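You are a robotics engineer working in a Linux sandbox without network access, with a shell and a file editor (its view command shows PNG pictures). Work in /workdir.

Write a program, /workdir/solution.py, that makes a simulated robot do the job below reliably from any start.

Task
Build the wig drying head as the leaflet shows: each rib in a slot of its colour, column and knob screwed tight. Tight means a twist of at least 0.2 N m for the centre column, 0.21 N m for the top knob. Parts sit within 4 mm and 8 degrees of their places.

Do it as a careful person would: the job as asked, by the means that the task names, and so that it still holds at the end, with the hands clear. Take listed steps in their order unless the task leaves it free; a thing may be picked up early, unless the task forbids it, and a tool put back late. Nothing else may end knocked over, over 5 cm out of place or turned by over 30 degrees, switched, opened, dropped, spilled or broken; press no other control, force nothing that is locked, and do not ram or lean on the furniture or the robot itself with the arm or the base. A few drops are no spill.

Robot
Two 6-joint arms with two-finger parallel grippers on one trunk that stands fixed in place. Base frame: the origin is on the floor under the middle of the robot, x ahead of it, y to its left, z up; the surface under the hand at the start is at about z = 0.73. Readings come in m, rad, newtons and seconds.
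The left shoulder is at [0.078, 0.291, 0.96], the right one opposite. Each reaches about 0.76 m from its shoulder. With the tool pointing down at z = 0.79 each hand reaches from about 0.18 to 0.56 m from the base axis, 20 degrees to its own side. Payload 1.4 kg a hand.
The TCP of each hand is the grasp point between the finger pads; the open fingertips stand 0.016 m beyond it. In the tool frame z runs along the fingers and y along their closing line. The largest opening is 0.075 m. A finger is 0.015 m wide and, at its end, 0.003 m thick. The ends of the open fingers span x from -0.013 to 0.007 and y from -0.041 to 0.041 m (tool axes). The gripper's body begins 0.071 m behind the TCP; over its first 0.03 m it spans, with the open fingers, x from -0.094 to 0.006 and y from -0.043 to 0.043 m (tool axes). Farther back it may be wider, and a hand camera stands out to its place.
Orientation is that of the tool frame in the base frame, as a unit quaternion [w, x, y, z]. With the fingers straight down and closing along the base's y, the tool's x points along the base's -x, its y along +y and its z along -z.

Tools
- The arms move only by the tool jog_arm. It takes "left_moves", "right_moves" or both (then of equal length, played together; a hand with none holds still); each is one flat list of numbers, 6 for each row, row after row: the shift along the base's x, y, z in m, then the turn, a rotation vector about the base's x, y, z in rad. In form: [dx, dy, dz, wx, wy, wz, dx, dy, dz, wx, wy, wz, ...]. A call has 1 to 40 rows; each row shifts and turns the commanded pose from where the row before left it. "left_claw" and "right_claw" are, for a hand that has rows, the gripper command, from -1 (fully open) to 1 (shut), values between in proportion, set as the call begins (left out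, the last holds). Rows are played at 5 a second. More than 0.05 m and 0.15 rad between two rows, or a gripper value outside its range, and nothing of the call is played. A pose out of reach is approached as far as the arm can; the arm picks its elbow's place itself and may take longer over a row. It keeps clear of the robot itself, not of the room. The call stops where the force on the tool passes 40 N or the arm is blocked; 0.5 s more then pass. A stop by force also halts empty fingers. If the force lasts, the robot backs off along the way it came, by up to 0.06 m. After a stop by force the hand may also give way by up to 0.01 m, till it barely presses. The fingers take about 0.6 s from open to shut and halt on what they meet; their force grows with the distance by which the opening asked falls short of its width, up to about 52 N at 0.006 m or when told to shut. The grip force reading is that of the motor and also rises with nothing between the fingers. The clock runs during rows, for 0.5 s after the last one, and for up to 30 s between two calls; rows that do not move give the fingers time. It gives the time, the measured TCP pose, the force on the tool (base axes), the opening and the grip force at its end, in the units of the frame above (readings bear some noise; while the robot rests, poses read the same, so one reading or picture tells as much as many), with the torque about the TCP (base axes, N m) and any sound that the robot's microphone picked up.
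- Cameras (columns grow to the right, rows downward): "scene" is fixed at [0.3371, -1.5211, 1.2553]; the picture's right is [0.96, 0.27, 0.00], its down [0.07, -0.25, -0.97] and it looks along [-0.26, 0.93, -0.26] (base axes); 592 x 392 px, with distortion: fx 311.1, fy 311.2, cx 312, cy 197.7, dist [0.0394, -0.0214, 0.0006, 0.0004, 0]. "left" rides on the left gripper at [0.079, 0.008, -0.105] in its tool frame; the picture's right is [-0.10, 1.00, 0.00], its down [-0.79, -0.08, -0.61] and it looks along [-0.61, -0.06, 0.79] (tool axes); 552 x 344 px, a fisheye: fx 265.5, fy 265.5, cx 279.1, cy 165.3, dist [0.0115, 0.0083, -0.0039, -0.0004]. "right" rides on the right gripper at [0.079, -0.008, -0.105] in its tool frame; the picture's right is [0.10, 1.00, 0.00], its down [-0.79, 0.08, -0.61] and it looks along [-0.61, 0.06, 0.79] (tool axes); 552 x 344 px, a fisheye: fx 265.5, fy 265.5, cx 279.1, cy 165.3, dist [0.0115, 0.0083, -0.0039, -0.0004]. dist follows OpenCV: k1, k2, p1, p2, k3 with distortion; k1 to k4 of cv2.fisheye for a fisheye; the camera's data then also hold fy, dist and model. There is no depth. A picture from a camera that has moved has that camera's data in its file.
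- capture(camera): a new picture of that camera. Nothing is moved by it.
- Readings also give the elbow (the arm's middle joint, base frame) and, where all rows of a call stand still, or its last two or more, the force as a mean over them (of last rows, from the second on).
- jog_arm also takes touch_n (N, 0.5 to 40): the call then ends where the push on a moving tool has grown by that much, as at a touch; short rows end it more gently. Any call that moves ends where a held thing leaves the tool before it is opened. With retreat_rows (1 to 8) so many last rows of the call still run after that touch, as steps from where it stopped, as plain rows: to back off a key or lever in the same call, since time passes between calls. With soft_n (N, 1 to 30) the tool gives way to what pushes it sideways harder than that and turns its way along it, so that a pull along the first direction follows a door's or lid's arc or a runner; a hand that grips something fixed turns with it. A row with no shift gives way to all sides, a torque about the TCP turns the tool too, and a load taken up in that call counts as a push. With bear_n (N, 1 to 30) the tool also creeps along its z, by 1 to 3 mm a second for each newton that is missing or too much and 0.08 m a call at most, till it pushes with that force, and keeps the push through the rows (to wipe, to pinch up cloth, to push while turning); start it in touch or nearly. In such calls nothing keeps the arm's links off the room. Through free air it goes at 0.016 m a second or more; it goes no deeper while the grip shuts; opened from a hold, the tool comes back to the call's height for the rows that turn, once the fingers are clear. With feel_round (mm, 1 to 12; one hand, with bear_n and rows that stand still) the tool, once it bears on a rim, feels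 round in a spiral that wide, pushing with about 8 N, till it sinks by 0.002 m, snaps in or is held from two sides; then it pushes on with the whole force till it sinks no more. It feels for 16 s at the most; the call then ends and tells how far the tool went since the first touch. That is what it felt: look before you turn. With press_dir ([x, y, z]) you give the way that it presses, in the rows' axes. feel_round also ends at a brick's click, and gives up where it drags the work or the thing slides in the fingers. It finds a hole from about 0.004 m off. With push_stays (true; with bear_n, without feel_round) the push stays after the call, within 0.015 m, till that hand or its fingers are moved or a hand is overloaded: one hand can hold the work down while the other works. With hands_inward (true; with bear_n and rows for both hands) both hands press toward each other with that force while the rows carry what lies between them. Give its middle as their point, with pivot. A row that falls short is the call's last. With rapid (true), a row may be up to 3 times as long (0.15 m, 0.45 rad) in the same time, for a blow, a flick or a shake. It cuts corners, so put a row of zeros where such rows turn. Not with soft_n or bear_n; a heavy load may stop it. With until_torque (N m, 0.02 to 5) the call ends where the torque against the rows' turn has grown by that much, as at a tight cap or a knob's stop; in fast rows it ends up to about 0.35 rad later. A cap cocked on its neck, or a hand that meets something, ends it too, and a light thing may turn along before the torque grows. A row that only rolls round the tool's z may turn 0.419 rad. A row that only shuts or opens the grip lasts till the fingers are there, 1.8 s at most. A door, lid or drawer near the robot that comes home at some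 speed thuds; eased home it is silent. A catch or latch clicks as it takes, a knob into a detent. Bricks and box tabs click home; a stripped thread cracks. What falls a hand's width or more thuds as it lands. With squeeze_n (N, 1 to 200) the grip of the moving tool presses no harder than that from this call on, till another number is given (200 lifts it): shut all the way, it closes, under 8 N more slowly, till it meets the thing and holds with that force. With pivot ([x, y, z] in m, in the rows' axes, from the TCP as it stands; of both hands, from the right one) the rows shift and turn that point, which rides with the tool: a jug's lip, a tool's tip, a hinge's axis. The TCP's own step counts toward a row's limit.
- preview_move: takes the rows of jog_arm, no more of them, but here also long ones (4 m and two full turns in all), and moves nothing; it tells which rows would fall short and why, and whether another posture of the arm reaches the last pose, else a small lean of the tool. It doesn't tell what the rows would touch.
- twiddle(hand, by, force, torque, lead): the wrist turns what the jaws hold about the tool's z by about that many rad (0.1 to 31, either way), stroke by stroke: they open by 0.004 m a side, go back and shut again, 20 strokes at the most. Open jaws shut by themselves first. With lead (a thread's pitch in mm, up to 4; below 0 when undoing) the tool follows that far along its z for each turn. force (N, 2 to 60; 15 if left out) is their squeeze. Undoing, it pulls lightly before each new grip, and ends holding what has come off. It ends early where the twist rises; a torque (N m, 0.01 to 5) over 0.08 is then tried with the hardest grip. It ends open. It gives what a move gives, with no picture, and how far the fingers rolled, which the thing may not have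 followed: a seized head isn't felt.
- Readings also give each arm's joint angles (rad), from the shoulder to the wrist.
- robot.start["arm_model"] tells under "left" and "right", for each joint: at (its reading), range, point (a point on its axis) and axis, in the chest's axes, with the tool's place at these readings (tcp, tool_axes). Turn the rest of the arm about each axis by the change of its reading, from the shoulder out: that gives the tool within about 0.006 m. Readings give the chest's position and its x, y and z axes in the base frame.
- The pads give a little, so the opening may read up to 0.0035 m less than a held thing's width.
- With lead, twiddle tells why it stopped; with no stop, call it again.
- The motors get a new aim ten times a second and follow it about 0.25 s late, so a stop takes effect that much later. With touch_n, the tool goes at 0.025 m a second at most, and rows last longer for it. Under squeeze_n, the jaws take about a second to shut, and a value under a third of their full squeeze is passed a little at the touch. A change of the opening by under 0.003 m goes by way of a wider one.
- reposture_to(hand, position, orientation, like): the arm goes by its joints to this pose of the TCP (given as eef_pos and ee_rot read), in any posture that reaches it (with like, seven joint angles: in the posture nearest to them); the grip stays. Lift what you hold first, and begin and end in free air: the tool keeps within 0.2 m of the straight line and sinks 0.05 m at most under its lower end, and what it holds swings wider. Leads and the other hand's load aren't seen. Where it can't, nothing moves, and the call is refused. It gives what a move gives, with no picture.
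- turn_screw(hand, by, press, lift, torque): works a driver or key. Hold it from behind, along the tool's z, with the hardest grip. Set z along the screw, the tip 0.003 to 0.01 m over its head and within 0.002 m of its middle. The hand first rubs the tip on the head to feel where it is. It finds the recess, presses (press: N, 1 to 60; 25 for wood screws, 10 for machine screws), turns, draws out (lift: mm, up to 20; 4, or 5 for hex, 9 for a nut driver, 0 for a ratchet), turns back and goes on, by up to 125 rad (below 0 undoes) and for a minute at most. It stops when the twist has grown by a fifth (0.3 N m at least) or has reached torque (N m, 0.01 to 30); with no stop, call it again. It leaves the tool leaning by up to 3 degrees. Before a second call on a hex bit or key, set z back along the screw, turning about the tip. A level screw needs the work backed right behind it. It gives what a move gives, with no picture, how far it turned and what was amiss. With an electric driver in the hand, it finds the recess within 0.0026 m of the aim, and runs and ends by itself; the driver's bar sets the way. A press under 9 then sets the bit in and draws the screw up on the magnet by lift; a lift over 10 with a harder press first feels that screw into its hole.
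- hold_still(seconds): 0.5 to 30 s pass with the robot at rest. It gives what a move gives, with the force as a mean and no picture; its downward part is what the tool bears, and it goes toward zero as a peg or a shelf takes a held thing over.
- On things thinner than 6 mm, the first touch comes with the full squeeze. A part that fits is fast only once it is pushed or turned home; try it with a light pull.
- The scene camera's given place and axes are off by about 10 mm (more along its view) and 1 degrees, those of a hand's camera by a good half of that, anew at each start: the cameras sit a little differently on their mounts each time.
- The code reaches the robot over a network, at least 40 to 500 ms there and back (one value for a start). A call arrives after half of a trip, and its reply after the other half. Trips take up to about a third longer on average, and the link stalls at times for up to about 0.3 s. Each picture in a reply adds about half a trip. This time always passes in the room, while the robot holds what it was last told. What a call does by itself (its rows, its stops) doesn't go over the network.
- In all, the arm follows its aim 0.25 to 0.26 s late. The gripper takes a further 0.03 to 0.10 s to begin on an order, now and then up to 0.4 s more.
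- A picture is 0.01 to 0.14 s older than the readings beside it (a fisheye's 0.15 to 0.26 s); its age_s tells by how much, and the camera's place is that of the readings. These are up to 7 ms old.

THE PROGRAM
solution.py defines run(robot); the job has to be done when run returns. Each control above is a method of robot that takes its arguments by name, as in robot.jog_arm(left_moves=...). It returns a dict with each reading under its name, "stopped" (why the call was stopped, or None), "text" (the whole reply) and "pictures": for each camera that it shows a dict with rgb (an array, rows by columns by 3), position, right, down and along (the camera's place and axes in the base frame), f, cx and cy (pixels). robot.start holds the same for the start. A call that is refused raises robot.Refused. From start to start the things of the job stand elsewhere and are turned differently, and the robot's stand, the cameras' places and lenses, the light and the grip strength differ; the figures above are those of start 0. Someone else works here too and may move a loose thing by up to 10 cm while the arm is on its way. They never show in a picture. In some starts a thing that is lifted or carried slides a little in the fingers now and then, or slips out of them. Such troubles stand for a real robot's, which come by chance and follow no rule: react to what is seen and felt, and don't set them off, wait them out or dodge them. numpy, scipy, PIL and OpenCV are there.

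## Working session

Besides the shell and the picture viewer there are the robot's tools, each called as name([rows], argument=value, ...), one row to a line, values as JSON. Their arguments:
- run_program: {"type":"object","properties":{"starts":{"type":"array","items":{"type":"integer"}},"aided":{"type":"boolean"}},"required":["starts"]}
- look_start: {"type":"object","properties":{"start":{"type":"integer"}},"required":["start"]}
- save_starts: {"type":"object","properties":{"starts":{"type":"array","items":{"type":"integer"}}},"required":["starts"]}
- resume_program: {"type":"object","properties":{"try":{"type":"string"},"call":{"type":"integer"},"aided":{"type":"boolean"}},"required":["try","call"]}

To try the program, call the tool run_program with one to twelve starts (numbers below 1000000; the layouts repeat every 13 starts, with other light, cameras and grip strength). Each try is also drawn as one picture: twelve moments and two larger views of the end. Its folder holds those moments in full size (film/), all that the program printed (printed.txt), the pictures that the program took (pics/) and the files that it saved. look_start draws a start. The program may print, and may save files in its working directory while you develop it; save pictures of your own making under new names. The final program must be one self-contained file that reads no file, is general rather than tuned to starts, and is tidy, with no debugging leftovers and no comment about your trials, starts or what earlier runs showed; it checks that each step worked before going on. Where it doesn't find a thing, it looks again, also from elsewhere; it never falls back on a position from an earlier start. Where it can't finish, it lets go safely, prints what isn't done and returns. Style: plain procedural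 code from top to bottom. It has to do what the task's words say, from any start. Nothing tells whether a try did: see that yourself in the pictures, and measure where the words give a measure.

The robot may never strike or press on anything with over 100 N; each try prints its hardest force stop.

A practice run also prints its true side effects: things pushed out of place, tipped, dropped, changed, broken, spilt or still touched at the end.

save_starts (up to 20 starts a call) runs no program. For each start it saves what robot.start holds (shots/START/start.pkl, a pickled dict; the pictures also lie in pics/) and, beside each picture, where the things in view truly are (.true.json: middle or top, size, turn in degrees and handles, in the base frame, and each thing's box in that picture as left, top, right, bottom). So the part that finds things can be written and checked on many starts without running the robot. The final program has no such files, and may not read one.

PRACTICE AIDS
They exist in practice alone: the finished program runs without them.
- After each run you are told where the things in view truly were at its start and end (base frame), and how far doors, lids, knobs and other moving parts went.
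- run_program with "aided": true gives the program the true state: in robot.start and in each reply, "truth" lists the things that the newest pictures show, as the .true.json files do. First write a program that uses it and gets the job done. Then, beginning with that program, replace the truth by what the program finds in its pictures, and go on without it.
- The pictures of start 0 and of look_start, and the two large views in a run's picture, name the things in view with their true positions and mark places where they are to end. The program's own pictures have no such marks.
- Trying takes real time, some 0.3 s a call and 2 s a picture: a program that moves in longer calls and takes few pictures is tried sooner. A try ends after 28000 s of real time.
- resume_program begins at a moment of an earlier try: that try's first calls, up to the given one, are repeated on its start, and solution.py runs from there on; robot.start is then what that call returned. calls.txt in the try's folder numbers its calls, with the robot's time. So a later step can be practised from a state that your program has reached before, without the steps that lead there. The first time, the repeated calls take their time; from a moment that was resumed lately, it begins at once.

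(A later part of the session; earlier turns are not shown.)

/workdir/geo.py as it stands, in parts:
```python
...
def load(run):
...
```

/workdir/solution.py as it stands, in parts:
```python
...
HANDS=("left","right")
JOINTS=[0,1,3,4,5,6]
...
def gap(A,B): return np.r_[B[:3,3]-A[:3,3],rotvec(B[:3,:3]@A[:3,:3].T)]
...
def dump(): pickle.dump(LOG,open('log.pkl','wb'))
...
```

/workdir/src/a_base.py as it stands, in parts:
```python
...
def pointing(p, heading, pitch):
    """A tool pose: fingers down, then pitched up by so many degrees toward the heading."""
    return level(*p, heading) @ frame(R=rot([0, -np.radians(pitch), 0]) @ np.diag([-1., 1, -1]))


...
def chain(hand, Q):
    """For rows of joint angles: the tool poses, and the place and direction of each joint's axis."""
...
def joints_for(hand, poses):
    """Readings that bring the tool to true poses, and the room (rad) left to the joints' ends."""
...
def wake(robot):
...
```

View /workdir/v/a.png

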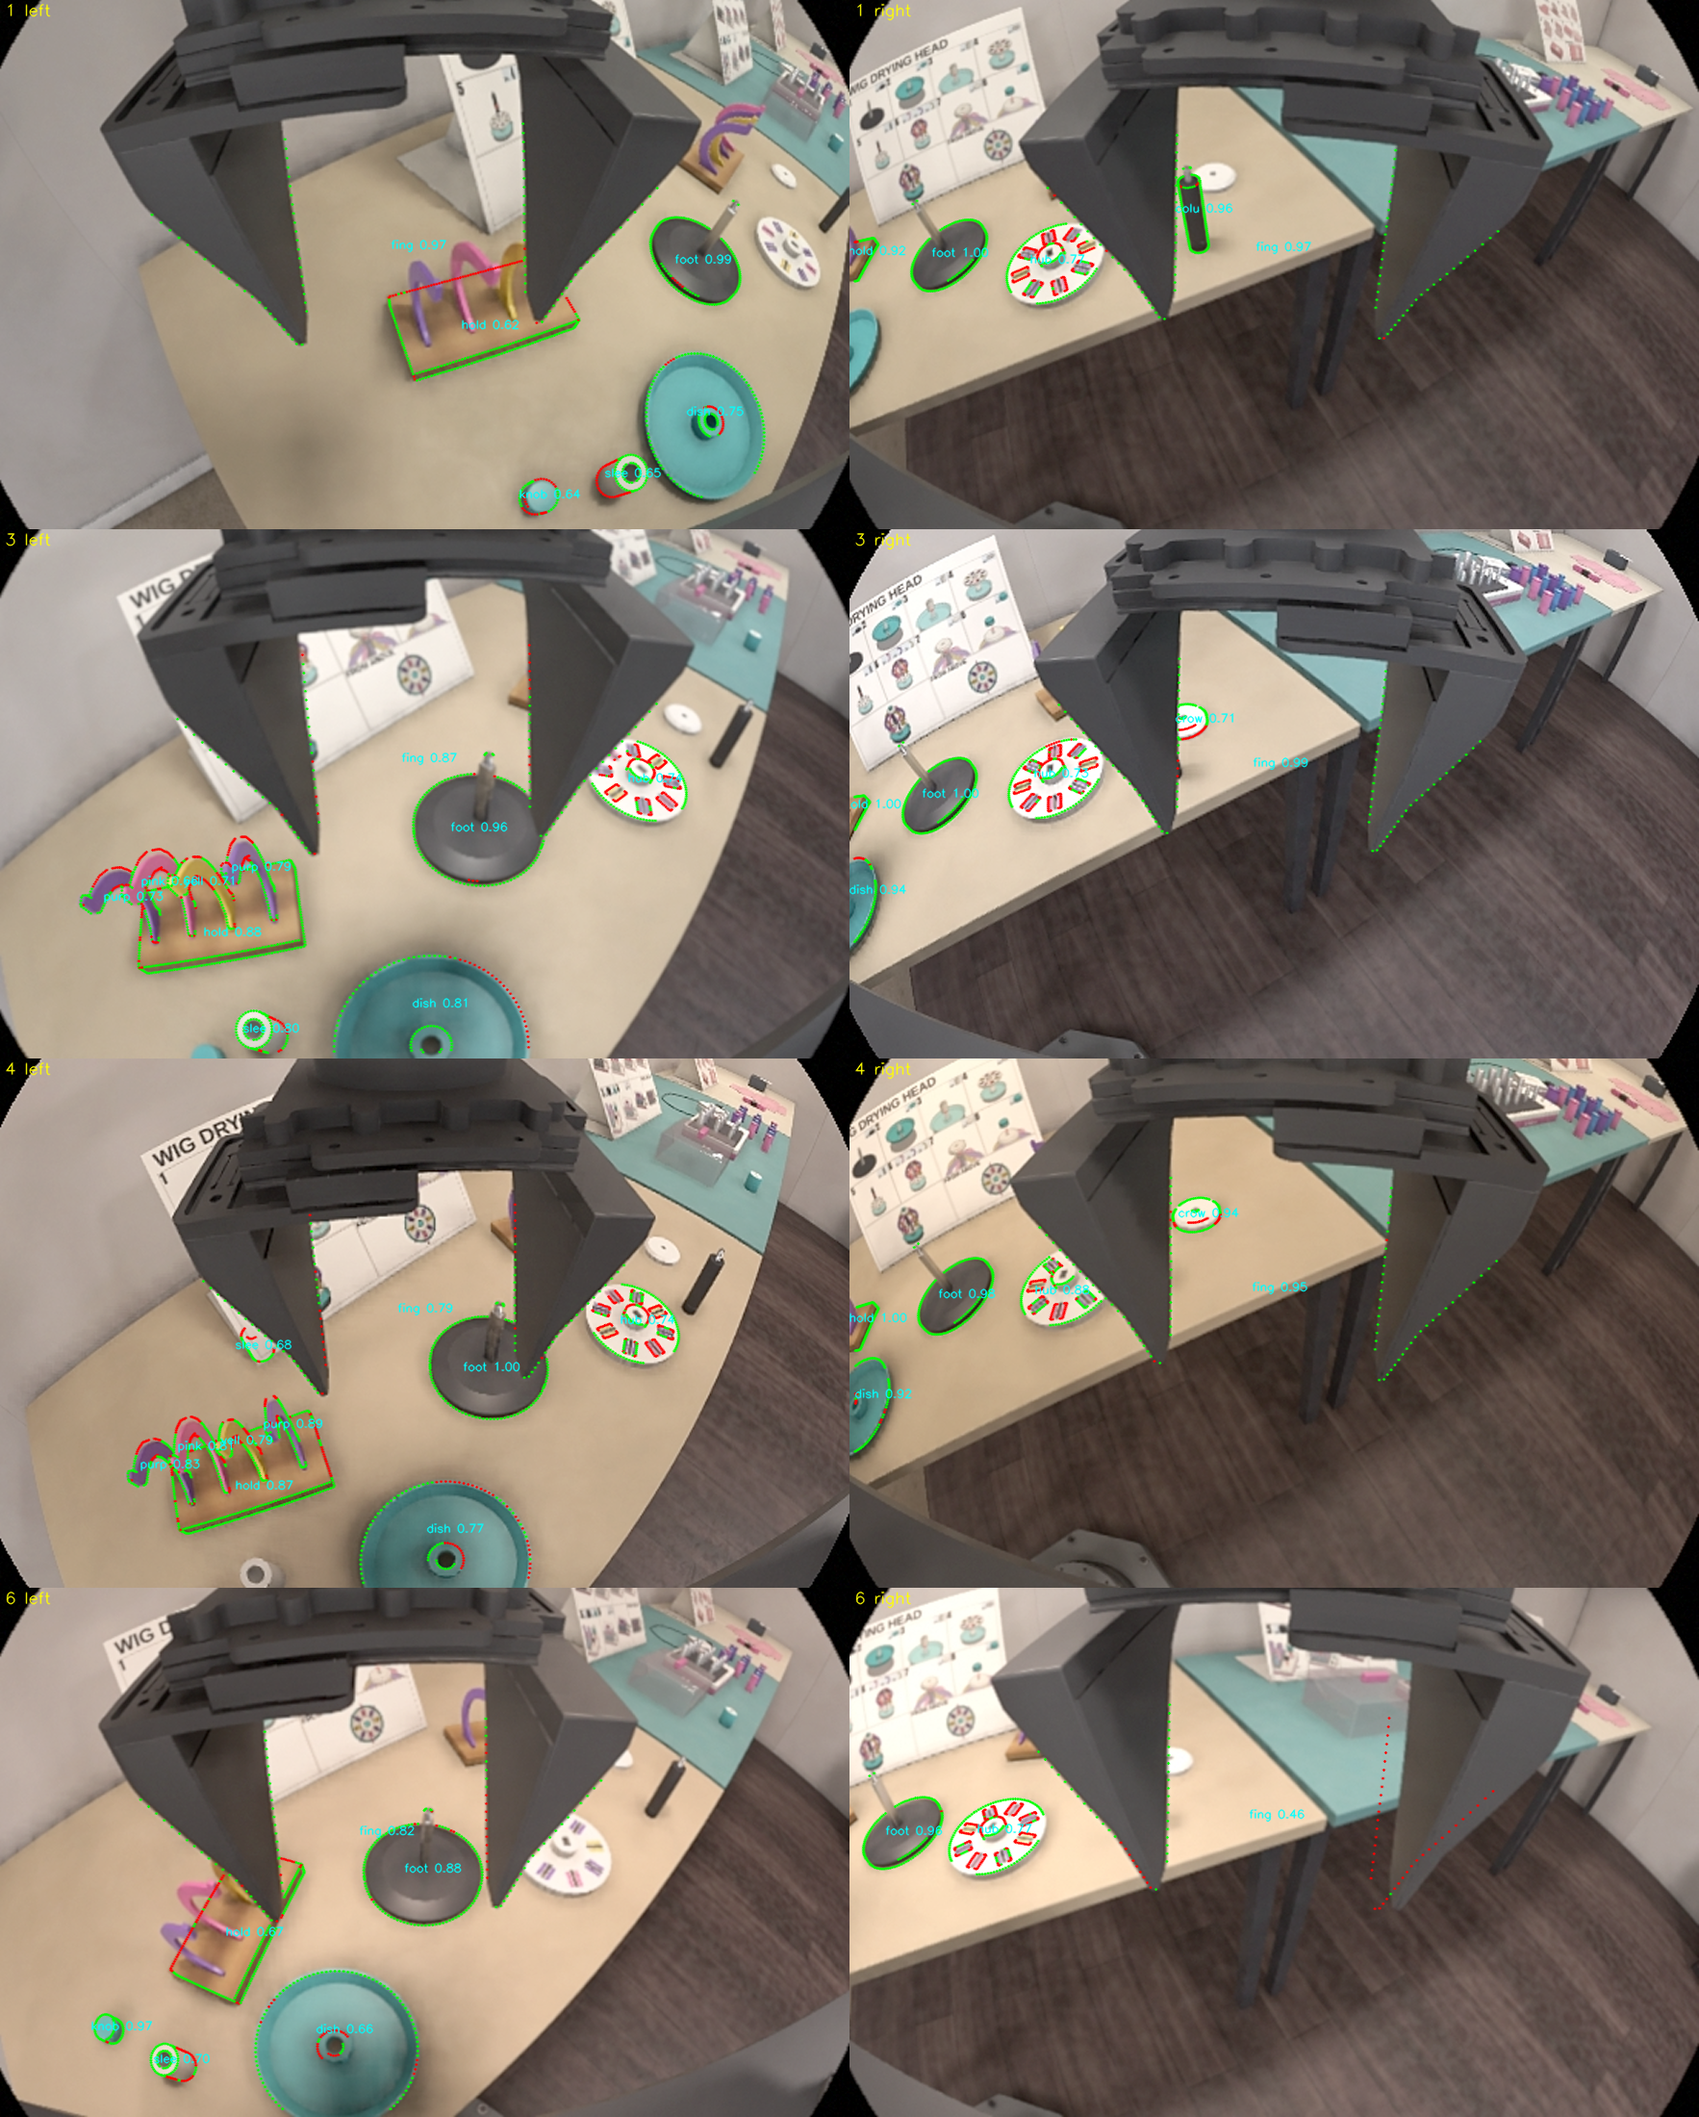

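```bash
cd /workdir; ls runs/009_start1 runs/010_start0; for f in runs/009_start1/*.py; do tail -45 $f; done; tail -70 solution.py; tail -30 runs/009_start1/printed.txt | cut -c1-200
```

```text
runs/009_start1:
calls.txt
film
film.png
log.pkl
pics
printed.txt
solution.py

runs/010_start0:
calls.txt
film
film.png
log.pkl
pics
prev.pkl
printed.txt
solution.py
        note(r,tag,rows)
        for h in rows:
            if r['stopped'] or h+' hand out of reach' in r['text']: W['cmd'][h]=reading(h); ok=False
        if not ok: break
    return ok
def go(ways,width={},tag='',step=.048,still=0,**kw):
    return play({h:rows_along(W['cmd'][h],w if isinstance(w,list) else [w],step)+[np.zeros(6)]*still for h,w in ways.items()},width,tag,**kw)
def preview(hand,way):
    rows=rows_along(W['cmd'][hand],way,9,3)
    return W['robot'].preview_move(**{hand+'_moves':[float(x) for x in np.ravel(rows)]})
def snap(h,tag=''):
    r=dict(W['robot'].capture(camera=h)); r['state']={k:v for k,v in W['reply'].items() if k not in('pictures','text','truth')}; r['state']['cmd']=dict(W['cmd'])
    LOG.append((tag,r)); return r
CAM={'left':np.array([0.079,0.008,-0.105]),'right':np.array([0.079,-0.008,-0.105])}
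def look_pose(h,target,yaw,pitch,dist,up=20):
    T=tool([0,0,0],yaw,pitch); a=np.radians(37.7-up)
    T[:3,3]=np.array(target)-T[:3,:3]@(np.array([-np.sin(a),0,np.cos(a)])*dist+CAM[h]); return T
def true(name,r=None):
    return [t for t in (r or W['robot'].start)['truth'] if t['name']==name]
def run(robot):
    begin(robot)
    try: body(robot)
    finally: dump()
def body(robot):
    P={n:np.array(true(n)[0]['centre']) for n in ('iron foot','drip dish','slotted hub','centre column','crown ring')}
    foot,dish,hub,col,crown=P.values(); foot[2]=0.76
    print(preview('left',[tool([0.18,0.42,0.75],60,0)]))
    def safe(h,t,yaw,pitch,dist,up,zmin):
        while True:
            T=look_pose(h,t,yaw,pitch,dist,up)
            if T[2,3]>=zmin: break
            dist+=0.005
        print(h,yaw,pitch,'dist',round(dist,3),'ik',ik(h,T)[1]); return T
    Lp=[safe('left',foot,y,p,0.2,u,0.9) for y,p,u in((-30,10,20),(-30,35,25),(-70,15,20),(-95,30,25),(0,20,20))]+[safe('left',dish,y,p,0.2,u,0.89) for y,p,u in((-60,0,20),(-100,10,20))]
    Rp=[safe('right',hub,y,p,0.2,u,0.9) for y,p,u in((20,10,20),(20,35,25),(60,15,20),(-20,10,20),(100,15,22))]+[safe('right',crown,0,30,0.22,22,0.9),safe('right',hub,30,0,0.22,18,0.9)]
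    for i,(a,b) in enumerate(zip(Lp,Rp)):
        w={3:0.03,4:0.0}.get(i,0.075)
        go({'left':a,'right':b},{'left':w,'right':w},'look',still=1); snap('left','cal'); snap('right','cal')
    # repeatability of settling patterns, watched by the right camera
    h='right'; T=Rp[-1]; J=fk(h,joints(h))[1]; D=np.array([5,13,12,9,7,7])*1e-3
    def dither(amps): return list(np.diff([np.zeros(6)]+[J@(D*a*np.array([1,1,-1,1,1,1])) for a in amps]+[np.zeros(6)],axis=0))
    for name,pat in(('none',[]),('fast',[2.5,-2.2,1.9,-1.6,1.35,-1.15,1,-.85]),('slow',[2,2,-1.6,-1.6,1.3,1.3,-1.1,-1.1,.9,.9]),('uni',[-3.5,-3.5,-1.5])):
        for s in(1,-1):
            away=J@(D*4*s*np.array([1,1,1,-1,1,1]))
            play({h:[away,0*away,-away]+(dither(pat) if pat else [])},tag='rep_'+name); snap(h,'rep_'+name)
    r=W['reply']; w,x,y,z=r[hand+'_ee_rot']
    return frame(r[hand+'_eef_pos'],Rotation.from_quat([x,y,z,w]).as_matrix())
def joints(hand): return np.array(W['reply'][hand+'_joint angles'])[JOINTS]
def begin(robot):
    s=robot.start
    W.update(robot=robot,reply=s,model=s['arm_model'],chest=frame(s['chest position'],np.array(s['chest axes']).T),t0=time.time())
    W['cmd']={h:reading(h) for h in HANDS}; LOG.append(('start',dict(s)))
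def dump(): pickle.dump(LOG,open('log.pkl','wb'))
def rows_along(T,way,step=.048,turn=.145):
    rows=[]
    for B in way:
        d=gap(T,B); n=max(1,int(np.ceil(max(np.linalg.norm(d[:3])/step,np.linalg.norm(d[3:])/turn))))
        rows+=[d/n]*n; T=B
    return rows
def extra(r):
    return [l for l in r['text'].split('\n') if not l.startswith(('left_','right_','chest','clock','left joints','right joints'))]
def note(r,tag,hands):
    W['reply']=r; d=dict(r); d['cmd']=dict(W['cmd']); LOG.append((tag,d))
    for h in hands:
        e=gap(W['cmd'][h],reading(h))
        print(len(LOG)-1,tag,h[0],'t',r['clock'],'w%.0f'%(time.time()-W['t0']),r[h+'_eef_pos'],'d',np.round(e[:3]*1e3,1),np.round(np.degrees(e[3:]),1),'op',r[h+'_opening'],*[x[:170] for x in extra(r)])
def play(rows,width={},tag='',**kw):
    n=max(len(r) for r in rows.values()); ok=True
    rows={h:np.vstack([r,np.zeros((n-len(r),6))]) for h,r in rows.items()}
    for h,w in width.items(): kw[h+'_claw']=float(np.clip(1-w/.0375,-1,1))
    for i in range(0,n,40):
        r=W['robot'].jog_arm(**{h+'_moves':[float(x) for x in v[i:i+40].ravel()] for h,v in rows.items()},**kw)
        for h,v in rows.items():
            for d in v[i:i+40]: W['cmd'][h]=nudge(W['cmd'][h],d)
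        note(r,tag,rows)
        for h in rows:
            if r['stopped'] or h+' hand out of reach' in r['text']: W['cmd'][h]=reading(h); ok=False
        if not ok: break
    return ok
def go(ways,width={},tag='',step=.048,still=0,**kw):
    return play({h:rows_along(W['cmd'][h],w if isinstance(w,list) else [w],step)+[np.zeros(6)]*still for h,w in ways.items()},width,tag,**kw)
def preview(hand,way):
    rows=rows_along(W['cmd'][hand],way,9,3)
    return W['robot'].preview_move(**{hand+'_moves':[float(x) for x in np.ravel(rows)]})
def snap(h,tag=''):
    r=dict(W['robot'].capture(camera=h)); r['state']={k:v for k,v in W['reply'].items() if k not in('pictures','text','truth')}; r['state']['cmd']=dict(W['cmd'])
    LOG.append((tag,r)); return r
CAM={'left':np.array([0.079,0.008,-0.105]),'right':np.array([0.079,-0.008,-0.105])}
def look_pose(h,target,yaw,pitch,dist,up=20):
    T=tool([0,0,0],yaw,pitch); a=np.radians(37.7-up)
    T[:3,3]=np.array(target)-T[:3,:3]@(np.array([-np.sin(a),0,np.cos(a)])*dist+CAM[h]); return T
def true(name,r=None):
    return [t for t in (r or W['robot'].start)['truth'] if t['name']==name]
def run(robot):
    begin(robot); rng=np.random.default_rng(0); out=[]
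    import os
    print(os.getcwd(),os.path.exists('/workdir/lib2.py'))
    t0=time.time()
    def ask(kind,T):
        r=preview('left',[T]); out.append((kind,W['cmd']['left'],T,joints('right'),r['text']))
    def sample(kind,n,lo,hi,pitch):
        k=0
        while k<n:
            p=rng.uniform(lo,hi); radial=np.degrees(np.arctan2(p[1]-.3,p[0]-.06))
            T=tool(p,radial+rng.uniform(-110,110),rng.uniform(*pitch)); A=W['cmd']['left']; d=gap(A,T); q=joints('left'); ok=True
            for s in np.linspace(.2,1,5):
                q,m=ik('left',nudge(A,d*s),q); ok&=m>.03
                if not ok: break
            if ok: ask(kind,T); k+=1
    go({'right':tool([.3,-.45,1.0],-20,10),'left':tool([.36,.27,.92],-10,10)},still=2)
    sample('body',260,[.1,-.05,.74],[.32,.52,.98],(-10,50))
    go({'right':tool([.36,-.03,.97],70,50),'left':tool([.36,.2,.97],-60,30)},still=2)
    sample('arm',120,[.28,-.08,.88],[.44,.08,1.04],(0,70))
    print(time.time()-t0)
    pickle.dump(out,open('prev.pkl','wb')); robot.capture(camera='scene'); snap('left'); snap('right'); dump()
left -100 10 dist 0.275 ik 0.610954643765582
right 20 10 dist 0.28 ik 0.5390972400917347
right 20 35 dist 0.295 ik 0.8034649833776748
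right 60 15 dist 0.285 ik 0.5975723923023205
right -20 10 dist 0.28 ik 0.46219309221212646
right 100 15 dist 0.28 ik 0.32719119766124605
right 0 30 dist 0.31 ik 0.8735265384378164
right 30 0 dist 0.28 ik 0.1964808356582386
1 look l t 3.3 w3 [0.4426, 0.0713, 0.9035] d [-1.9  0.8  3. ] [-0.5 -0.2 -0.1] op 0.0753
1 look r t 3.3 w3 [0.4328, -0.16, 0.9014] d [-6.4 -0.8  0.2] [0.3 0.5 0.5] op 0.075
4 look l t 6.0 w9 [0.4018, 0.0951, 0.8975] d [ 0.5 -0.4 -3.5] [ 0.2  0.9 -0. ] op 0.0753
4 look r t 6.0 w9 [0.3854, -0.1794, 0.8982] d [ 1.8 -0.  -2.6] [-0.   0.6  0.1] op 0.075
7 look l t 9.0 w15 [0.447, 0.1007, 0.9032] d [-1.9  1.1  1.2] [ 0.1 -0.6  0. ] op 0.0753
7 look r t 9.0 w15 [0.4404, -0.1963, 0.9047] d [-1.4 -1.6  2.8] [-0.1 -0.4 -0.4] op 0.075
10 look l t 12.9 w21 [0.4666, 0.1231, 0.9041] d [-0.6 -1.2  0.8] [ 0.4 -0.5  0.3] op 0.0302
10 look r t 12.9 w21 [0.4452, -0.137, 0.9033] d [ 0.5 -1.2  2.1] [ 0.4 -0.3  0.3] op 0.03
13 look l t 17.7 w28 [0.4148, 0.0582, 0.9023] d [-0.2  1.2  0.3] [-0.3 -0.2 -0.4] op 0.0004
13 look r t 17.7 w28 [0.4727, -0.1951, 0.905] d [-0.3  0.2  2.2] [-0.4 -0.5 -0.1] op 0.0
16 look l t 22.2 w34 [0.2499, 0.1554, 0.8907] d [ 4.4 -1.3 -0.5] [ 0.4 -0.2  0.7] op 0.0752
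16 look r t 22.2 w34 [0.5704, -0.3196, 0.9038] d [-3.7  1.4  2.7] [-0.   0.6  0.9] op 0.0745
19 look l t 25.2 w39 [0.2516, 0.1897, 0.894] d [-0.  -1.   1.2] [ 0.5 -0.3  0.1] op 0.0752
19 look r t 25.2 w39 [0.4584, -0.158, 0.9043] d [ 1.7 -2.2  2.7] [ 0.2 -0.4 -0.3] op 0.0745
22 rep_none r t 27.5 w45 [0.4538, -0.1576, 0.891] d [ -2.9  -1.8 -10.6] [-0.8  1.1  0. ] op 0.0745
24 rep_none r t 29.3 w48 [0.459, -0.1583, 0.9131] d [ 2.3 -2.5 11.5] [ 0.8 -1.1  0. ] op 0.0745
26 rep_fast r t 33.0 w52 [0.4565, -0.1569, 0.899] d [-0.2 -1.1 -2.6] [-0.2  0.3  0. ] op 0.0745
28 rep_fast r t 36.6 w56 [0.4558, -0.1577, 0.9027] d [-0.9 -1.9  1.1] [-0.   0.1  0.1] op 0.0745
30 rep_slow r t 40.6 w61 [0.4574, -0.1578, 0.9029] d [ 0.7 -2.   1.3] [ 0.1  0.  -0.1] op 0.0745
32 rep_slow r t 44.6 w66 [0.4569, -0.1572, 0.9015] d [ 0.2 -1.4 -0.1] [-0.3  0.2  0.1] op 0.0745
34 rep_uni r t 47.3 w70 [0.4552, -0.159, 0.9011] d [-1.5 -3.2 -0.5] [ 0.4 -0.   0.3] op 0.0745
36 rep_uni r t 49.9 w74 [0.4577, -0.159, 0.9049] d [ 1.  -3.2  3.3] [ 0.6 -0.5  0.1] op 0.0745
```

```bash
cd /workdir; grep -h rep_uni runs/009_start*/printed.txt | cut -c1-160; python3 - <<'E'
import pickle,numpy as np
np.set_printoptions(precision=1,suppress=True)
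for r in '123':
    L=pickle.load(open(f'runs/009_start{r}/log.pkl','rb'))
    q0=np.array(L[22][1]['right_joint angles'])
    for k in range(22,38,2): print(r,L[k][0],(np.array(L[k][1]['right_joint angles'])-q0)[[0,1,3,4,5,6]]*1e3)
E
```

```text
34 rep_uni r t 47.3 w70 [0.4552, -0.159, 0.9011] d [-1.5 -3.2 -0.5] [ 0.4 -0.   0.3] op 0.0745
36 rep_uni r t 49.9 w74 [0.4577, -0.159, 0.9049] d [ 1.  -3.2  3.3] [ 0.6 -0.5  0.1] op 0.0745
34 rep_uni r t 39.6 w67 [0.4579, -0.1623, 0.9058] d [ 2.2 -3.5  4.2] [ 0.4 -0.2 -0.1] op 0.0748
36 rep_uni r t 41.9 w71 [0.4572, -0.1614, 0.9065] d [ 1.5 -2.6  4.9] [ 0.5 -0.7  0.1] op 0.0748
34 rep_uni r t 54.4 w80 [0.4815, -0.1603, 0.9063] d [ 1.8 -1.5  4.7] [ 0.8 -0.6  0.3] op 0.0751
36 rep_uni r t 57.5 w84 [0.4816, -0.1617, 0.9065] d [ 1.9 -2.9  4.9] [ 0.7 -0.3 -0.1] op 0.0751
1 rep_none [0. 0. 0. 0. 0. 0.]
1 rep_none [ -9. -32. -40.  28. -12.  -9.]
1 rep_fast [ -2.  -7. -21.  12.  -3.  -2.]
1 rep_fast [ -2. -18. -19.  17.  -3.  -3.]
1 rep_slow [ -5. -11. -33.  23.  -7.  -2.]
1 rep_slow [ -2.  -7. -31.  23.  -3.  -3.]
1 rep_uni [ -5. -28.   5.   0. -10. -12.]
1 rep_uni [ -9. -30.  -9.   5. -12. -10.]
2 rep_none [0. 0. 0. 0. 0. 0.]
2 rep_none [-15. -46.  -8.   0.  -5. -14.]
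2 rep_fast [ -5. -30.  25. -23.   0.  -2.]
2 rep_fast [ -5. -44.  41. -28.   0.  -5.]
2 rep_slow [ -5. -40.  28. -20.  -2.  -4.]
2 rep_slow [ -3. -30.  23. -18.   2.   0.]
2 rep_uni [-12. -46.  20. -14.  -5.  -9.]
2 rep_uni [ -8. -56.  35. -25.  -4.  -9.]
3 rep_none [0. 0. 0. 0. 0. 0.]
3 rep_none [-11. -37. -23.  17.  -4. -10.]
3 rep_fast [ -4.  -7. -16.  10.  -4.  -3.]
3 rep_fast [ -4. -18.  -2.   1.  -4.  -3.]
3 rep_slow [ -4. -14. -21.  14.  -4.  -3.]
3 rep_slow [ -4. -14. -26.  14.  -4.  -2.]
3 rep_uni [ -9. -32.  -9.   1. -11. -12.]
3 rep_uni [-12. -23. -25.  15. -11. -10.]
```

```bash
cd /workdir; cat > build.py <<'E'
import glob,sys
parts=sorted(glob.glob('/workdir/src/[a-y]_*.py'))
s=''.join(open(f).read() for f in parts)
for tail in sys.argv[1:]: s+='\n'+open(tail).read()
open('/workdir/solution.py','w').write(s)
compile(s,'solution.py','exec'); print(len(s.split('\n')),'lines')
E
mkdir -p exp; cat > exp/e1.py <<'E'
import pickle
def run(robot):
    wake(robot); out=[]
    cmd={h:S['arm'][h]['q'].copy() for h in HANDS}
    def go(tag,ways):
        kw={}
        for h,Q in ways.items():
            T=chain(h,np.vstack([cmd[h]]+list(Q)))[0]; kw[h+'_moves']=gap(T[:-1],T[1:]).ravel().tolist(); cmd[h]=Q[-1]
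        r=robot.jog_arm(**kw)
        out.append((tag,r['clock'],{h:(cmd[h].copy(),np.array(r[h+'_joint angles'])[JOINTS],r[h+'_eef_pos']) for h in HANDS},r['stopped'],'out of reach' in r['text']))
    for A,B in ((pointing([.36,.2,.93],-40,10),pointing([.40,-.12,.95],60,30)),):
        q={'left':joints_for('left',A)[0][0],'right':joints_for('right',B)[0][0]}
        go('go',{h:np.linspace(cmd[h],q[h],16)[1:] for h in HANDS})
        sg={'left':np.array([1,1,-1,-1,1,1]),'right':np.array([1,1,1,-1,1,1])}
        def pat(tag,a,extra=0): go(tag,{h:[q[h]+sg[h]*(SLACK*x+extra) for x in a] for h in HANDS})
        for tag,a in (('fast',[-3,-3,-3,1]),('ramp',[-3,-3,-3,-1,0,.5,1]),('slow',[-4,-4,-4,-2,-1,-.5,0,.25,.5,.75,1])):
            for i in range(4): pat(tag,a)
            pat(tag+'wait',[1]); pat(tag+'wait',[1]*8)
        for i in range(1,13): pat('step',[1],i*.001)
        for i in range(1,7): pat('step3',[1],.012+i*.003)
        for i in range(1,16): pat('back',[1],.030-i*.004)
        rng=np.random.default_rng(0)
        for i in range(6):
            pat('away',[rng.choice([-4,4],6)]*2); pat('ramp2',[-3,-3,-3,-1,0,.5,1])
        for i in range(6):
            pat('away',[rng.choice([-4,4],6)]*2); pat('ramp3',[-5,-5,-5,-3,-1,0,.5,1])
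    pickle.dump((out,q,sg),open('e1.pkl','wb'))
E
python3 build.py exp/e1.py
```

```text
830 lines
```

run_program(starts=[1], aided=true)

```text
start 1: the program crashed; ended at 75 s after 53 calls; force stops 0; side effects: none; picture: runs/011_start1/film.png
truly, at the start (base frame, m): iron foot middle [0.47, 0.065, 0.786], turned -55.0 degrees; drip dish middle [0.254, 0.158, 0.739], turned -55.0 degrees; neck sleeve middle [0.222, 0.279, 0.75], turned -91.0 degrees; slotted hub middle [0.474, -0.155, 0.743], turned -52.0 degrees; narrow rib middle [0.405, 0.355, 0.8], turned 15.0 degrees; medium rib middle [0.387, 0.443, 0.8], turned 15.0 degrees; wide rib middle [0.404, 0.401, 0.8], turned 15.0 degrees; medium rib middle [0.422, 0.313, 0.8], turned 15.0 degrees; narrow rib middle [0.674, -0.104, 0.8], turned 36.0 degrees; medium rib middle [0.651, -0.064, 0.8], turned 36.0 degrees; wide rib middle [0.735, -0.17, 0.8], turned 36.0 degrees; medium rib middle [0.705, -0.137, 0.8], turned 36.0 degrees; crown ring middle [0.675, -0.329, 0.736], turned -25.0 degrees; centre column middle [0.533, -0.342, 0.791], turned -38.0 degrees; top knob middle [0.219, 0.353, 0.739], turned -38.0 degrees; rib holder middle [0.407, 0.379, 0.739], turned -75.0 degrees
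truly, at the end (base frame, m): iron foot middle [0.47, 0.065, 0.786], turned -55.0 degrees; drip dish middle [0.254, 0.158, 0.739], turned -55.0 degrees; neck sleeve middle [0.222, 0.279, 0.75], turned -91.0 degrees; slotted hub middle [0.474, -0.155, 0.743], turned -52.0 degrees; narrow rib middle [0.405, 0.355, 0.8], turned 15.0 degrees; medium rib middle [0.387, 0.443, 0.8], turned 15.0 degrees; wide rib middle [0.404, 0.401, 0.8], turned 15.0 degrees; medium rib middle [0.422, 0.313, 0.8], turned 15.0 degrees; narrow rib middle [0.674, -0.104, 0.8], turned 36.0 degrees; medium rib middle [0.651, -0.064, 0.8], turned 36.0 degrees; wide rib middle [0.735, -0.17, 0.8], turned 36.0 degrees; medium rib middle [0.705, -0.137, 0.8], turned 36.0 degrees; crown ring middle [0.675, -0.329, 0.736], turned -25.0 degrees; centre column middle [0.533, -0.342, 0.791], turned -38.0 degrees; top knob middle [0.219, 0.353, 0.739], turned -38.0 degrees; rib holder middle [0.407, 0.379, 0.739], turned -75.0 degrees
Traceback (most recent call last):
  File "solution.py", line 826, in run
    pat('away',[rng.choice([-4,4],6)]*2); pat('ramp2',[-3,-3,-3,-1,0,.5,1])
    ~~~^^^^^^^^^^^^^^^^^^^^^^^^^^^^^^^^^
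  File "solution.py", line 817, in pat
    def pat(tag,a,extra=0): go(tag,{h:[q[h]+sg[h]*(SLACK*x+extra) for x in a] for h in HANDS})
                            ~~^^^^^^^^^^^^^^^^^^^^^^^^^^^^^^^^^^^^^^^^^^^^^^^^^^^^^^^^^^^^^^^^
  File "solution.py", line 811, in go
    r=robot.jog_arm(**kw)
Refused: row 1 steps farther than a row can; nothing moved
```

```bash
cd /workdir; python3 - <<'E'
s=open('exp/e1.py').read()
s=s.replace("pat('away',[rng.choice([-4,4],6)]*2); pat('ramp2',[-3,-3,-3,-1,0,.5,1])","a=rng.choice([-4,4],6); pat('away',[a/2,a,a]); pat('ramp2',[(a-3)/2,-3,-3,-1,0,.5,1])")
s=s.replace("pat('away',[rng.choice([-4,4],6)]*2); pat('ramp3',[-5,-5,-5,-3,-1,0,.5,1])","a=rng.choice([-4,4],6); pat('away',[a/2,a,a]); pat('ramp3',[(a-5)/2,-5,-5,-3,-1,0,.5,1])")
s=s.replace("        r=robot.jog_arm(**kw)\n","        r=robot.jog_arm(**kw); pickle.dump((out,q,sg) if out else 0,open('e1.pkl','wb'))\n")
s=s.replace("def run(robot):\n","def run(robot):\n    q=sg=0\n")
open('exp/e1.py','w').write(s)
E
python3 build.py exp/e1.py
```

```text
831 lines
```

run_program(starts=[1], aided=true)

```text
start 1: the program ran to its end; ended at 120 s after 76 calls; force stops 0; side effects: none; picture: runs/012_start1/film.png
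truly, at the start (base frame, m): iron foot middle [0.47, 0.065, 0.786], turned -55.0 degrees; drip dish middle [0.254, 0.158, 0.739], turned -55.0 degrees; neck sleeve middle [0.222, 0.279, 0.75], turned -91.0 degrees; slotted hub middle [0.474, -0.155, 0.743], turned -52.0 degrees; narrow rib middle [0.405, 0.355, 0.8], turned 15.0 degrees; medium rib middle [0.387, 0.443, 0.8], turned 15.0 degrees; wide rib middle [0.404, 0.401, 0.8], turned 15.0 degrees; medium rib middle [0.422, 0.313, 0.8], turned 15.0 degrees; narrow rib middle [0.674, -0.104, 0.8], turned 36.0 degrees; medium rib middle [0.651, -0.064, 0.8], turned 36.0 degrees; wide rib middle [0.735, -0.17, 0.8], turned 36.0 degrees; medium rib middle [0.705, -0.137, 0.8], turned 36.0 degrees; crown ring middle [0.675, -0.329, 0.736], turned -25.0 degrees; centre column middle [0.533, -0.342, 0.791], turned -38.0 degrees; top knob middle [0.219, 0.353, 0.739], turned -38.0 degrees; rib holder middle [0.407, 0.379, 0.739], turned -75.0 degrees
truly, at the end (base frame, m): iron foot middle [0.47, 0.065, 0.786], turned -55.0 degrees; drip dish middle [0.254, 0.158, 0.739], turned -55.0 degrees; neck sleeve middle [0.222, 0.279, 0.75], turned -91.0 degrees; slotted hub middle [0.474, -0.155, 0.743], turned -52.0 degrees; narrow rib middle [0.405, 0.355, 0.8], turned 15.0 degrees; medium rib middle [0.387, 0.443, 0.8], turned 15.0 degrees; wide rib middle [0.404, 0.401, 0.8], turned 15.0 degrees; medium rib middle [0.422, 0.313, 0.8], turned 15.0 degrees; narrow rib middle [0.674, -0.104, 0.8], turned 36.0 degrees; medium rib middle [0.651, -0.064, 0.8], turned 36.0 degrees; wide rib middle [0.735, -0.17, 0.8], turned 36.0 degrees; medium rib middle [0.705, -0.137, 0.8], turned 36.0 degrees; crown ring middle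 [0.675, -0.329, 0.736], turned -25.0 degrees; centre column middle [0.533, -0.342, 0.791], turned -38.0 degrees; top knob middle [0.219, 0.353, 0.739], turned -38.0 degrees; rib holder middle [0.407, 0.379, 0.739], turned -75.0 degrees
```

```bash
cd /workdir; python3 - <<'E'
import pickle,numpy as np
np.set_printoptions(precision=0,suppress=True,linewidth=200,formatter={'float':'{:5.1f}'.format})
out,q,sg=pickle.load(open('runs/012_start1/e1.pkl','rb'))
p0={h:np.array(out[1][2][h][2]) for h in q}
for tag,t,d,st,sh in out:
    print('%-8s'%tag,*[x for h in d for x in ((d[h][1]-q[h])*sg[h]*1e3,(d[h][2]-p0[h])*1e3)],st or '',sh or '')
E
```

```text
go       [ -5.3  -5.8  13.0  -9.9  10.4  -9.7] [  0.4   2.5   4.5] [ -8.6  -8.7  -7.6 -11.3   3.8  -8.8] [  0.1  -1.6   5.9]  
fast     [ -4.3   7.2  11.0  -2.9   0.4  -4.7] [  0.0   0.0   0.0] [ -8.6   0.3   4.4   3.7  -3.2  -4.8] [  0.0   0.0   0.0]  
fast     [ -4.3   0.2   3.0  -6.9   0.4  -2.7] [ -2.7   0.5   0.3] [ -8.6   0.3  -2.6  -1.3  -3.2  -6.8] [  0.4   0.3   2.5]  
fast     [  2.7   2.2  -6.0  12.1   1.4  -0.7] [ -1.8  -1.6  -2.9] [  2.4  -1.7  -4.6  -4.3   1.8   5.2] [ -1.6   3.0   3.0]  
fast     [  1.7   0.2  -1.0   2.1   1.4  -0.7] [ -2.4  -0.6  -1.0] [ -3.6   2.3  -9.6  -6.3  -3.2  -2.8] [ -0.2   2.0   3.2]  
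fastwait [  1.7   0.2  -1.0   2.1   1.4  -0.7] [ -2.4  -0.7  -0.9] [ -3.6   5.3  -7.6  -6.3  -3.2  -1.8] [ -0.8   2.0   0.9]  
fastwait [  1.7   0.2  -1.0   2.1   1.4  -0.7] [ -2.3  -0.9  -0.8] [ -3.6   5.3  -6.6  -6.3  -3.2  -1.8] [ -1.0   2.1   0.7]  
ramp     [  4.7   0.2  -4.0   2.1   1.4  -0.7] [ -3.5  -1.7  -1.6] [ -1.6   4.3  -1.6  -2.3  -3.2   0.2] [ -1.7   2.1   0.1]  
ramp     [  1.7  -0.8   1.0  -1.9  -1.6  -2.7] [ -2.8  -1.1   0.2] [ -1.6   2.3   5.4  -1.3  -5.2  -1.8] [ -3.3   2.0  -1.2]  
ramp     [  4.7   2.2   3.0  -1.9   1.4   6.3] [ -2.9  -2.1  -0.2] [  0.4   2.3   5.4   0.7  -3.2   0.2] [ -3.0   2.4  -1.0]  
ramp     [  2.7  -0.8  -6.0   4.1   0.4   2.3] [ -3.6  -1.7  -1.8] [  2.4   0.3   5.4   3.7   3.8   3.2] [ -2.4   2.6  -0.6]  
rampwait [  2.7  -0.8  -6.0   4.1   0.4   2.3] [ -3.5  -1.8  -1.7] [  2.4   2.3   7.4   5.7   3.8   3.2] [ -2.8   2.4  -1.7]  
rampwait [  2.7   0.2  -4.0   4.1   0.4   2.3] [ -3.4  -1.9  -1.6] [  2.4   2.3   9.4   5.7   3.8   3.2] [ -2.9   2.4  -1.9]  
slow     [  4.7   4.2   6.0  -4.9   3.4   2.3] [ -2.4  -1.7   0.1] [  5.4  -1.7   9.4   5.7   6.8   5.2] [ -3.2   3.0  -1.1]  
slow     [  2.7  -0.8   1.0  -1.9  -3.6  -0.7] [ -2.9  -2.5  -0.1] [  2.4  -1.7  11.4   9.7  -0.2   5.2] [ -3.0   3.1  -1.6]  
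slow     [  1.7   0.2   3.0   0.1  -5.6  -2.7] [ -1.9  -2.3   0.3] [  3.4   2.3   5.4   2.7   3.8   2.2] [ -3.0   2.9  -1.6]  
slow     [  1.7   7.2  10.0  -1.9   0.4   1.3] [ -0.8  -2.0  -0.1] [  3.4  -1.7  12.4   5.7   5.8   3.2] [ -3.7   2.0  -1.5]  
slowwait [  1.7   7.2  10.0  -1.9   0.4   1.3] [ -0.8  -2.0  -0.1] [  3.4  -2.7  12.4   5.7   5.8   3.2] [ -3.7   2.0  -1.5]  
slowwait [  2.7   7.2  10.0  -1.9   0.4   1.3] [ -0.6  -2.1   0.0] [  3.4  -1.7  12.4   5.7   5.8   3.2] [ -3.8   2.0  -1.7]  
step     [  2.7  11.2  11.0   0.1   0.4   1.3] [ -0.2  -2.6  -1.1] [  5.4  -1.7  12.4   7.7   5.8   5.2] [ -3.8   2.8  -2.1]  
step     [  2.7  11.2  11.0   0.1   0.4   1.3] [ -0.1  -2.7  -1.1] [  5.4   7.3  12.4   7.7   5.8   5.2] [ -4.1   2.7  -4.9]  
step     [  6.7  13.2  15.0  -1.9   1.4   4.3] [  0.7  -3.8  -0.3] [  5.4   5.3  12.4   7.7   5.8   5.2] [ -4.1   2.8  -4.9]  
step     [  6.7  16.2  20.0   0.1   1.4   4.3] [  1.7  -4.3  -0.2] [  7.4   7.3  12.4   7.7   5.8   5.2] [ -4.4   3.7  -4.8]  
step     [  9.7  16.2  20.0   7.1   8.4   6.3] [  3.4  -5.3   0.2] [  7.4   7.3  12.4   7.7   5.8   5.2] [ -4.5   3.7  -4.8]  
step     [  9.7  16.2  20.0   7.1   8.4   4.3] [  3.4  -5.2   0.1] [  7.4   7.3  14.4  10.7   5.8   5.2] [ -4.1   3.9  -5.1]  
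step     [ 11.7  16.2  22.0   7.1   8.4   6.3] [  3.3  -5.5   0.1] [ 12.4   9.3  14.4  10.7  15.8  12.2] [ -4.5   4.4  -6.2]  
step     [ 11.7  16.2  22.0   7.1   8.4   6.3] [  3.4  -5.5   0.1] [ 12.4   9.3  14.4  10.7  15.8  12.2] [ -4.5   4.5  -6.3]  
step     [ 11.7  16.2  22.0   7.1   8.4   6.3] [  3.4  -5.6   0.1] [ 12.4   9.3  14.4  10.7  15.8  12.2] [ -4.6   4.5  -6.4]  
step     [ 11.7  16.2  22.0   7.1  10.4  13.3] [  3.4  -5.6   0.1] [ 16.4   9.3  14.4  10.7  17.8  16.2] [ -5.2   5.6  -6.4]  
step     [ 11.7  16.2  22.0   7.1  10.4  13.3] [  3.5  -5.6   0.2] [ 17.4   9.3  19.4  16.7  17.8  16.2] [ -5.7   5.4  -7.8]  
step     [ 13.7  18.2  22.0   9.1  10.4  15.3] [  3.4  -6.4  -0.6] [ 17.4   9.3  19.4  16.7  17.8  16.2] [ -5.8   5.3  -7.8]  
step3    [ 22.7  18.2  22.0  11.1  17.4  20.3] [  3.7  -8.3  -0.2] [ 17.4  14.3  21.4  17.7  17.8  21.2] [ -6.0   5.6  -9.8]  
step3    [ 22.7  25.2  30.0  11.1  17.4  18.3] [  5.6  -8.8  -0.3] [ 24.4  19.3  25.4  21.7  24.8  21.2] [ -7.3   7.0 -13.2]  
step3    [ 23.7  27.2  32.0  26.1  21.4  27.3] [  9.5 -10.9  -0.1] [ 24.4  23.3  28.4  23.7  22.8  23.2] [ -7.7   6.7 -14.7]  
step3    [ 27.7  28.2  32.0  26.1  21.4  29.3] [  9.2 -11.6  -0.4] [ 24.4  23.3  32.4  26.7  22.8  26.2] [ -8.0   7.0 -16.1]  
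step3    [ 30.7  30.2  37.0  26.1  22.4  32.3] [  9.6 -13.3  -0.3] [ 30.4  28.3  32.4  26.7  33.8  33.2] [ -8.6   7.4 -17.9]  
step3    [ 37.7  35.2  39.0  26.1  35.4  34.3] [ 10.2 -14.0  -0.7] [ 37.4  28.3  39.4  35.7  34.8  40.2] [ -9.9   9.8 -19.5]  
back     [ 37.7  35.2  39.0  26.1  35.4  34.3] [ 10.3 -14.0  -0.6] [ 35.4  28.3  39.4  35.7  34.8  38.2] [ -9.4   8.8 -19.4]  
back     [ 32.7  34.2  39.0  26.1  33.4  32.3] [ 10.7 -12.5  -0.7] [ 31.4  28.3  37.4  31.7  33.8  37.2] [ -9.5   7.6 -19.5]  
back     [ 30.7  35.2  39.0  25.1  29.4  32.3] [ 10.3 -12.4  -0.8] [ 30.4  28.3  37.4  31.7  33.8  38.2] [ -9.3   7.2 -19.6]  
back     [ 25.7  34.2  39.0  25.1  29.4  27.3] [ 10.7 -10.6  -0.6] [ 26.4  28.3  37.4  31.7  33.8  30.2] [ -8.7   6.0 -19.3]  
back     [ 20.7  34.2  37.0  18.1  22.4  25.3] [  9.0  -9.3  -1.1] [ 21.4  28.3  32.4  24.7  27.8  28.2] [ -7.9   4.5 -18.1]  
back     [ 18.7  34.2  34.0  16.1  22.4  23.3] [  8.2  -8.2  -1.8] [ 17.4  26.3  30.4  23.7  20.8  23.2] [ -7.1   4.3 -17.2]  
back     [ 16.7  30.2  32.0  11.1  21.4  16.3] [  6.8  -6.9  -1.5] [ 12.4  28.3  19.4  12.7  19.8  19.2] [ -6.0   3.1 -14.6]  
back     [ 13.7  21.2  22.0  11.1  15.4  15.3] [  4.5  -5.5  -1.2] [ 12.4  24.3  16.4  10.7  19.8  14.2] [ -5.1   2.8 -12.7]  
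back     [  6.7  20.2  20.0   5.1  10.4  11.3] [  3.5  -3.9  -1.1] [  5.4  19.3  14.4   9.7  13.8  12.2] [ -4.1   2.1 -10.0]  
back     [  2.7  16.2  18.0   2.1   7.4   6.3] [  2.1  -2.6  -0.9] [  0.4  12.3  12.4   7.7   5.8   7.2] [ -3.3   1.0  -7.1]  
back     [  2.7  11.2  13.0   0.1   7.4   6.3] [  0.8  -1.9  -0.8] [ -3.6  12.3   2.4  -2.3   3.8   3.2] [ -2.6   0.3  -5.0]  
back     [ -0.3  11.2  11.0  -9.9   0.4  -2.7] [ -1.7  -0.8  -0.5] [ -6.6   7.3   0.4  -4.3   3.8  -2.8] [ -1.6  -0.9  -2.3]  
back     [ -4.3   4.2   4.0  -9.9  -5.6  -2.7] [ -3.6   0.0  -0.3] [-10.6   4.3   0.4  -4.3  -5.2  -6.8] [ -1.0  -1.0  -0.3]  
back     [ -7.3   0.2   1.0 -15.9  -6.6  -4.7] [ -5.4   1.6   0.1] [-15.6   4.3  -6.6 -13.3  -7.2 -11.8] [ -0.1  -2.1   1.3]  
back     [-14.3  -5.8  -4.0 -18.9 -17.6 -12.7] [ -7.0   3.2   0.2] [-20.6  -2.7  -6.6 -13.3 -12.2 -11.8] [  0.2  -3.1   4.3]  
away     [ 22.7  37.2  37.0 -27.9 -20.6 -18.7] [ -2.9 -11.0  -2.2] [ 19.4  31.3  51.4 -25.3 -17.2 -16.8] [-25.0   2.4 -26.3]  
ramp2    [  8.7   6.2  15.0  -8.9   1.4   6.3] [ -1.9  -3.7   1.7] [  0.4  -1.7   2.4  -1.3  -0.2   3.2] [ -3.0   2.4   0.3]  
away     [ -7.3 -33.8 -25.0  18.1  22.4  27.3] [ -3.1   4.8   3.5] [-11.6 -37.7 -58.6   7.7  22.8  21.2] [ 16.8   1.9  34.8]  
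ramp2    [  8.7  11.2  20.0 -11.9   1.4   4.3] [ -1.2  -3.7   1.4] [  0.4  -1.7   4.4  -2.3  -0.2   3.2] [ -3.5   2.0   0.3]  
away     [ 18.7  37.2  44.0  19.1  19.4  25.3] [ 11.1  -9.7  -0.5] [ 17.4  38.3  35.4  23.7  24.8  21.2] [ -8.9   2.8 -23.0]  
ramp2    [  4.7   6.2  10.0  -1.9   1.4   1.3] [ -0.9  -2.7   0.3] [  2.4   0.3   4.4  -1.3   3.8   2.2] [ -3.0   2.4  -0.8]  
away     [ 18.7  46.2 -32.0  26.1  21.4 -16.7] [ -7.4  -0.9 -21.3] [ 14.4  42.3 -39.6  21.7  20.8 -22.8] [ 12.1  10.3  -0.5]  
ramp2    [  4.7   4.2  11.0  -4.9  -1.6   4.3] [ -1.6  -3.2   1.1] [  3.4  -2.7   9.4   3.7  -0.2   3.2] [ -3.9   3.4  -0.7]  
away     [-11.3  37.2  37.0 -30.9  19.4  22.3] [  0.9   4.1  -1.9] [-11.6  35.3  37.4 -39.3  26.8  24.2] [-17.5 -13.1 -25.3]  
ramp2    [  4.7   4.2  15.0  -9.9  -3.6   2.3] [ -1.8  -3.5   2.6] [  3.4   4.3  -1.6  -6.3  -0.2   7.2] [ -3.5   3.4  -0.2]  
away     [ 18.7 -37.8 -22.0  14.1 -18.6  27.3] [ -8.2  -9.6   4.9] [ 19.4 -43.7 -42.6  19.7 -15.2  28.2] [  6.4  18.5  33.5]  
ramp2    [  8.7   7.2  18.0  -9.9   0.4   8.3] [ -1.2  -4.3   1.5] [  5.4   2.3   0.4  -4.3   1.8   5.2] [ -4.1   3.6   0.0]  
away     [ -7.3 -44.8 -36.0 -36.9 -22.6 -12.7] [-19.2   4.3   3.9] [-10.6 -41.7 -37.6 -30.3 -14.2 -16.8] [  1.8   1.9  26.3]  
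ramp3    [  6.7   0.2  10.0  -6.9   1.4   4.3] [ -2.2  -3.1   1.9] [  5.4  -2.7   9.4   2.7   3.8   2.2] [ -4.0   2.9  -0.9]  
away     [ -5.3 -42.8 -32.0  25.1  26.4  30.3] [ -3.7   4.9   4.5] [-11.6 -51.7 -35.6  28.7  29.8  26.2] [ 16.2   0.9  34.5]  
ramp3    [  8.7   0.2  13.0  -6.9   3.4   6.3] [ -1.5  -3.6   2.2] [  7.4  -1.7   4.4  -2.3   3.8   5.2] [ -4.1   3.8   0.5]  
away     [-11.3  34.2  41.0 -36.9 -20.6  27.3] [ -1.7  -2.8   0.1] [-10.6  38.3  42.4 -29.3 -14.2  28.2] [-20.2  -5.8 -26.2]  
ramp3    [  4.7   0.2  17.0 -15.9   0.4   6.3] [ -2.4  -2.3   3.5] [  0.4  -2.7   0.4  -8.3   1.8   2.2] [ -3.7   1.9   1.1]  
away     [ 18.7  34.2 -34.0  19.1  24.4  27.3] [ -9.9  -1.4 -18.5] [ 19.4  40.3 -42.6  14.7  24.8  24.2] [  9.1  12.8   0.8]  
ramp3    [  6.7   4.2  11.0  -2.9   1.4   9.3] [ -1.3  -3.6   1.1] [  5.4   0.3   2.4  -2.3   6.8   3.2] [ -3.8   3.3   0.1]  
away     [ 18.7  41.2  48.0 -34.9  19.4 -18.7] [  0.9  -4.2  -0.6] [ 21.4  33.3  44.4 -32.3  24.8 -16.8] [-22.0  -3.4 -26.5]  
ramp3    [  4.7  -0.8  13.0  -4.9   0.4   6.3] [ -0.8  -3.7   3.4] [  7.4  -6.7   7.4  -1.3   6.8   5.2] [ -4.7   3.5   0.8]  
away     [ 22.7  37.2  51.0  12.1 -17.6 -14.7] [ 10.2 -15.5   1.2] [ 17.4  35.3  42.4  21.7 -19.2 -22.8] [-12.1   7.5 -22.5]  
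ramp3    [  4.7  -0.8  13.0 -11.9   0.4   2.3] [ -2.2  -2.9   3.2] [  5.4   5.3  -6.6  -8.3   3.8   5.2] [ -2.5   3.8   0.4]  
```

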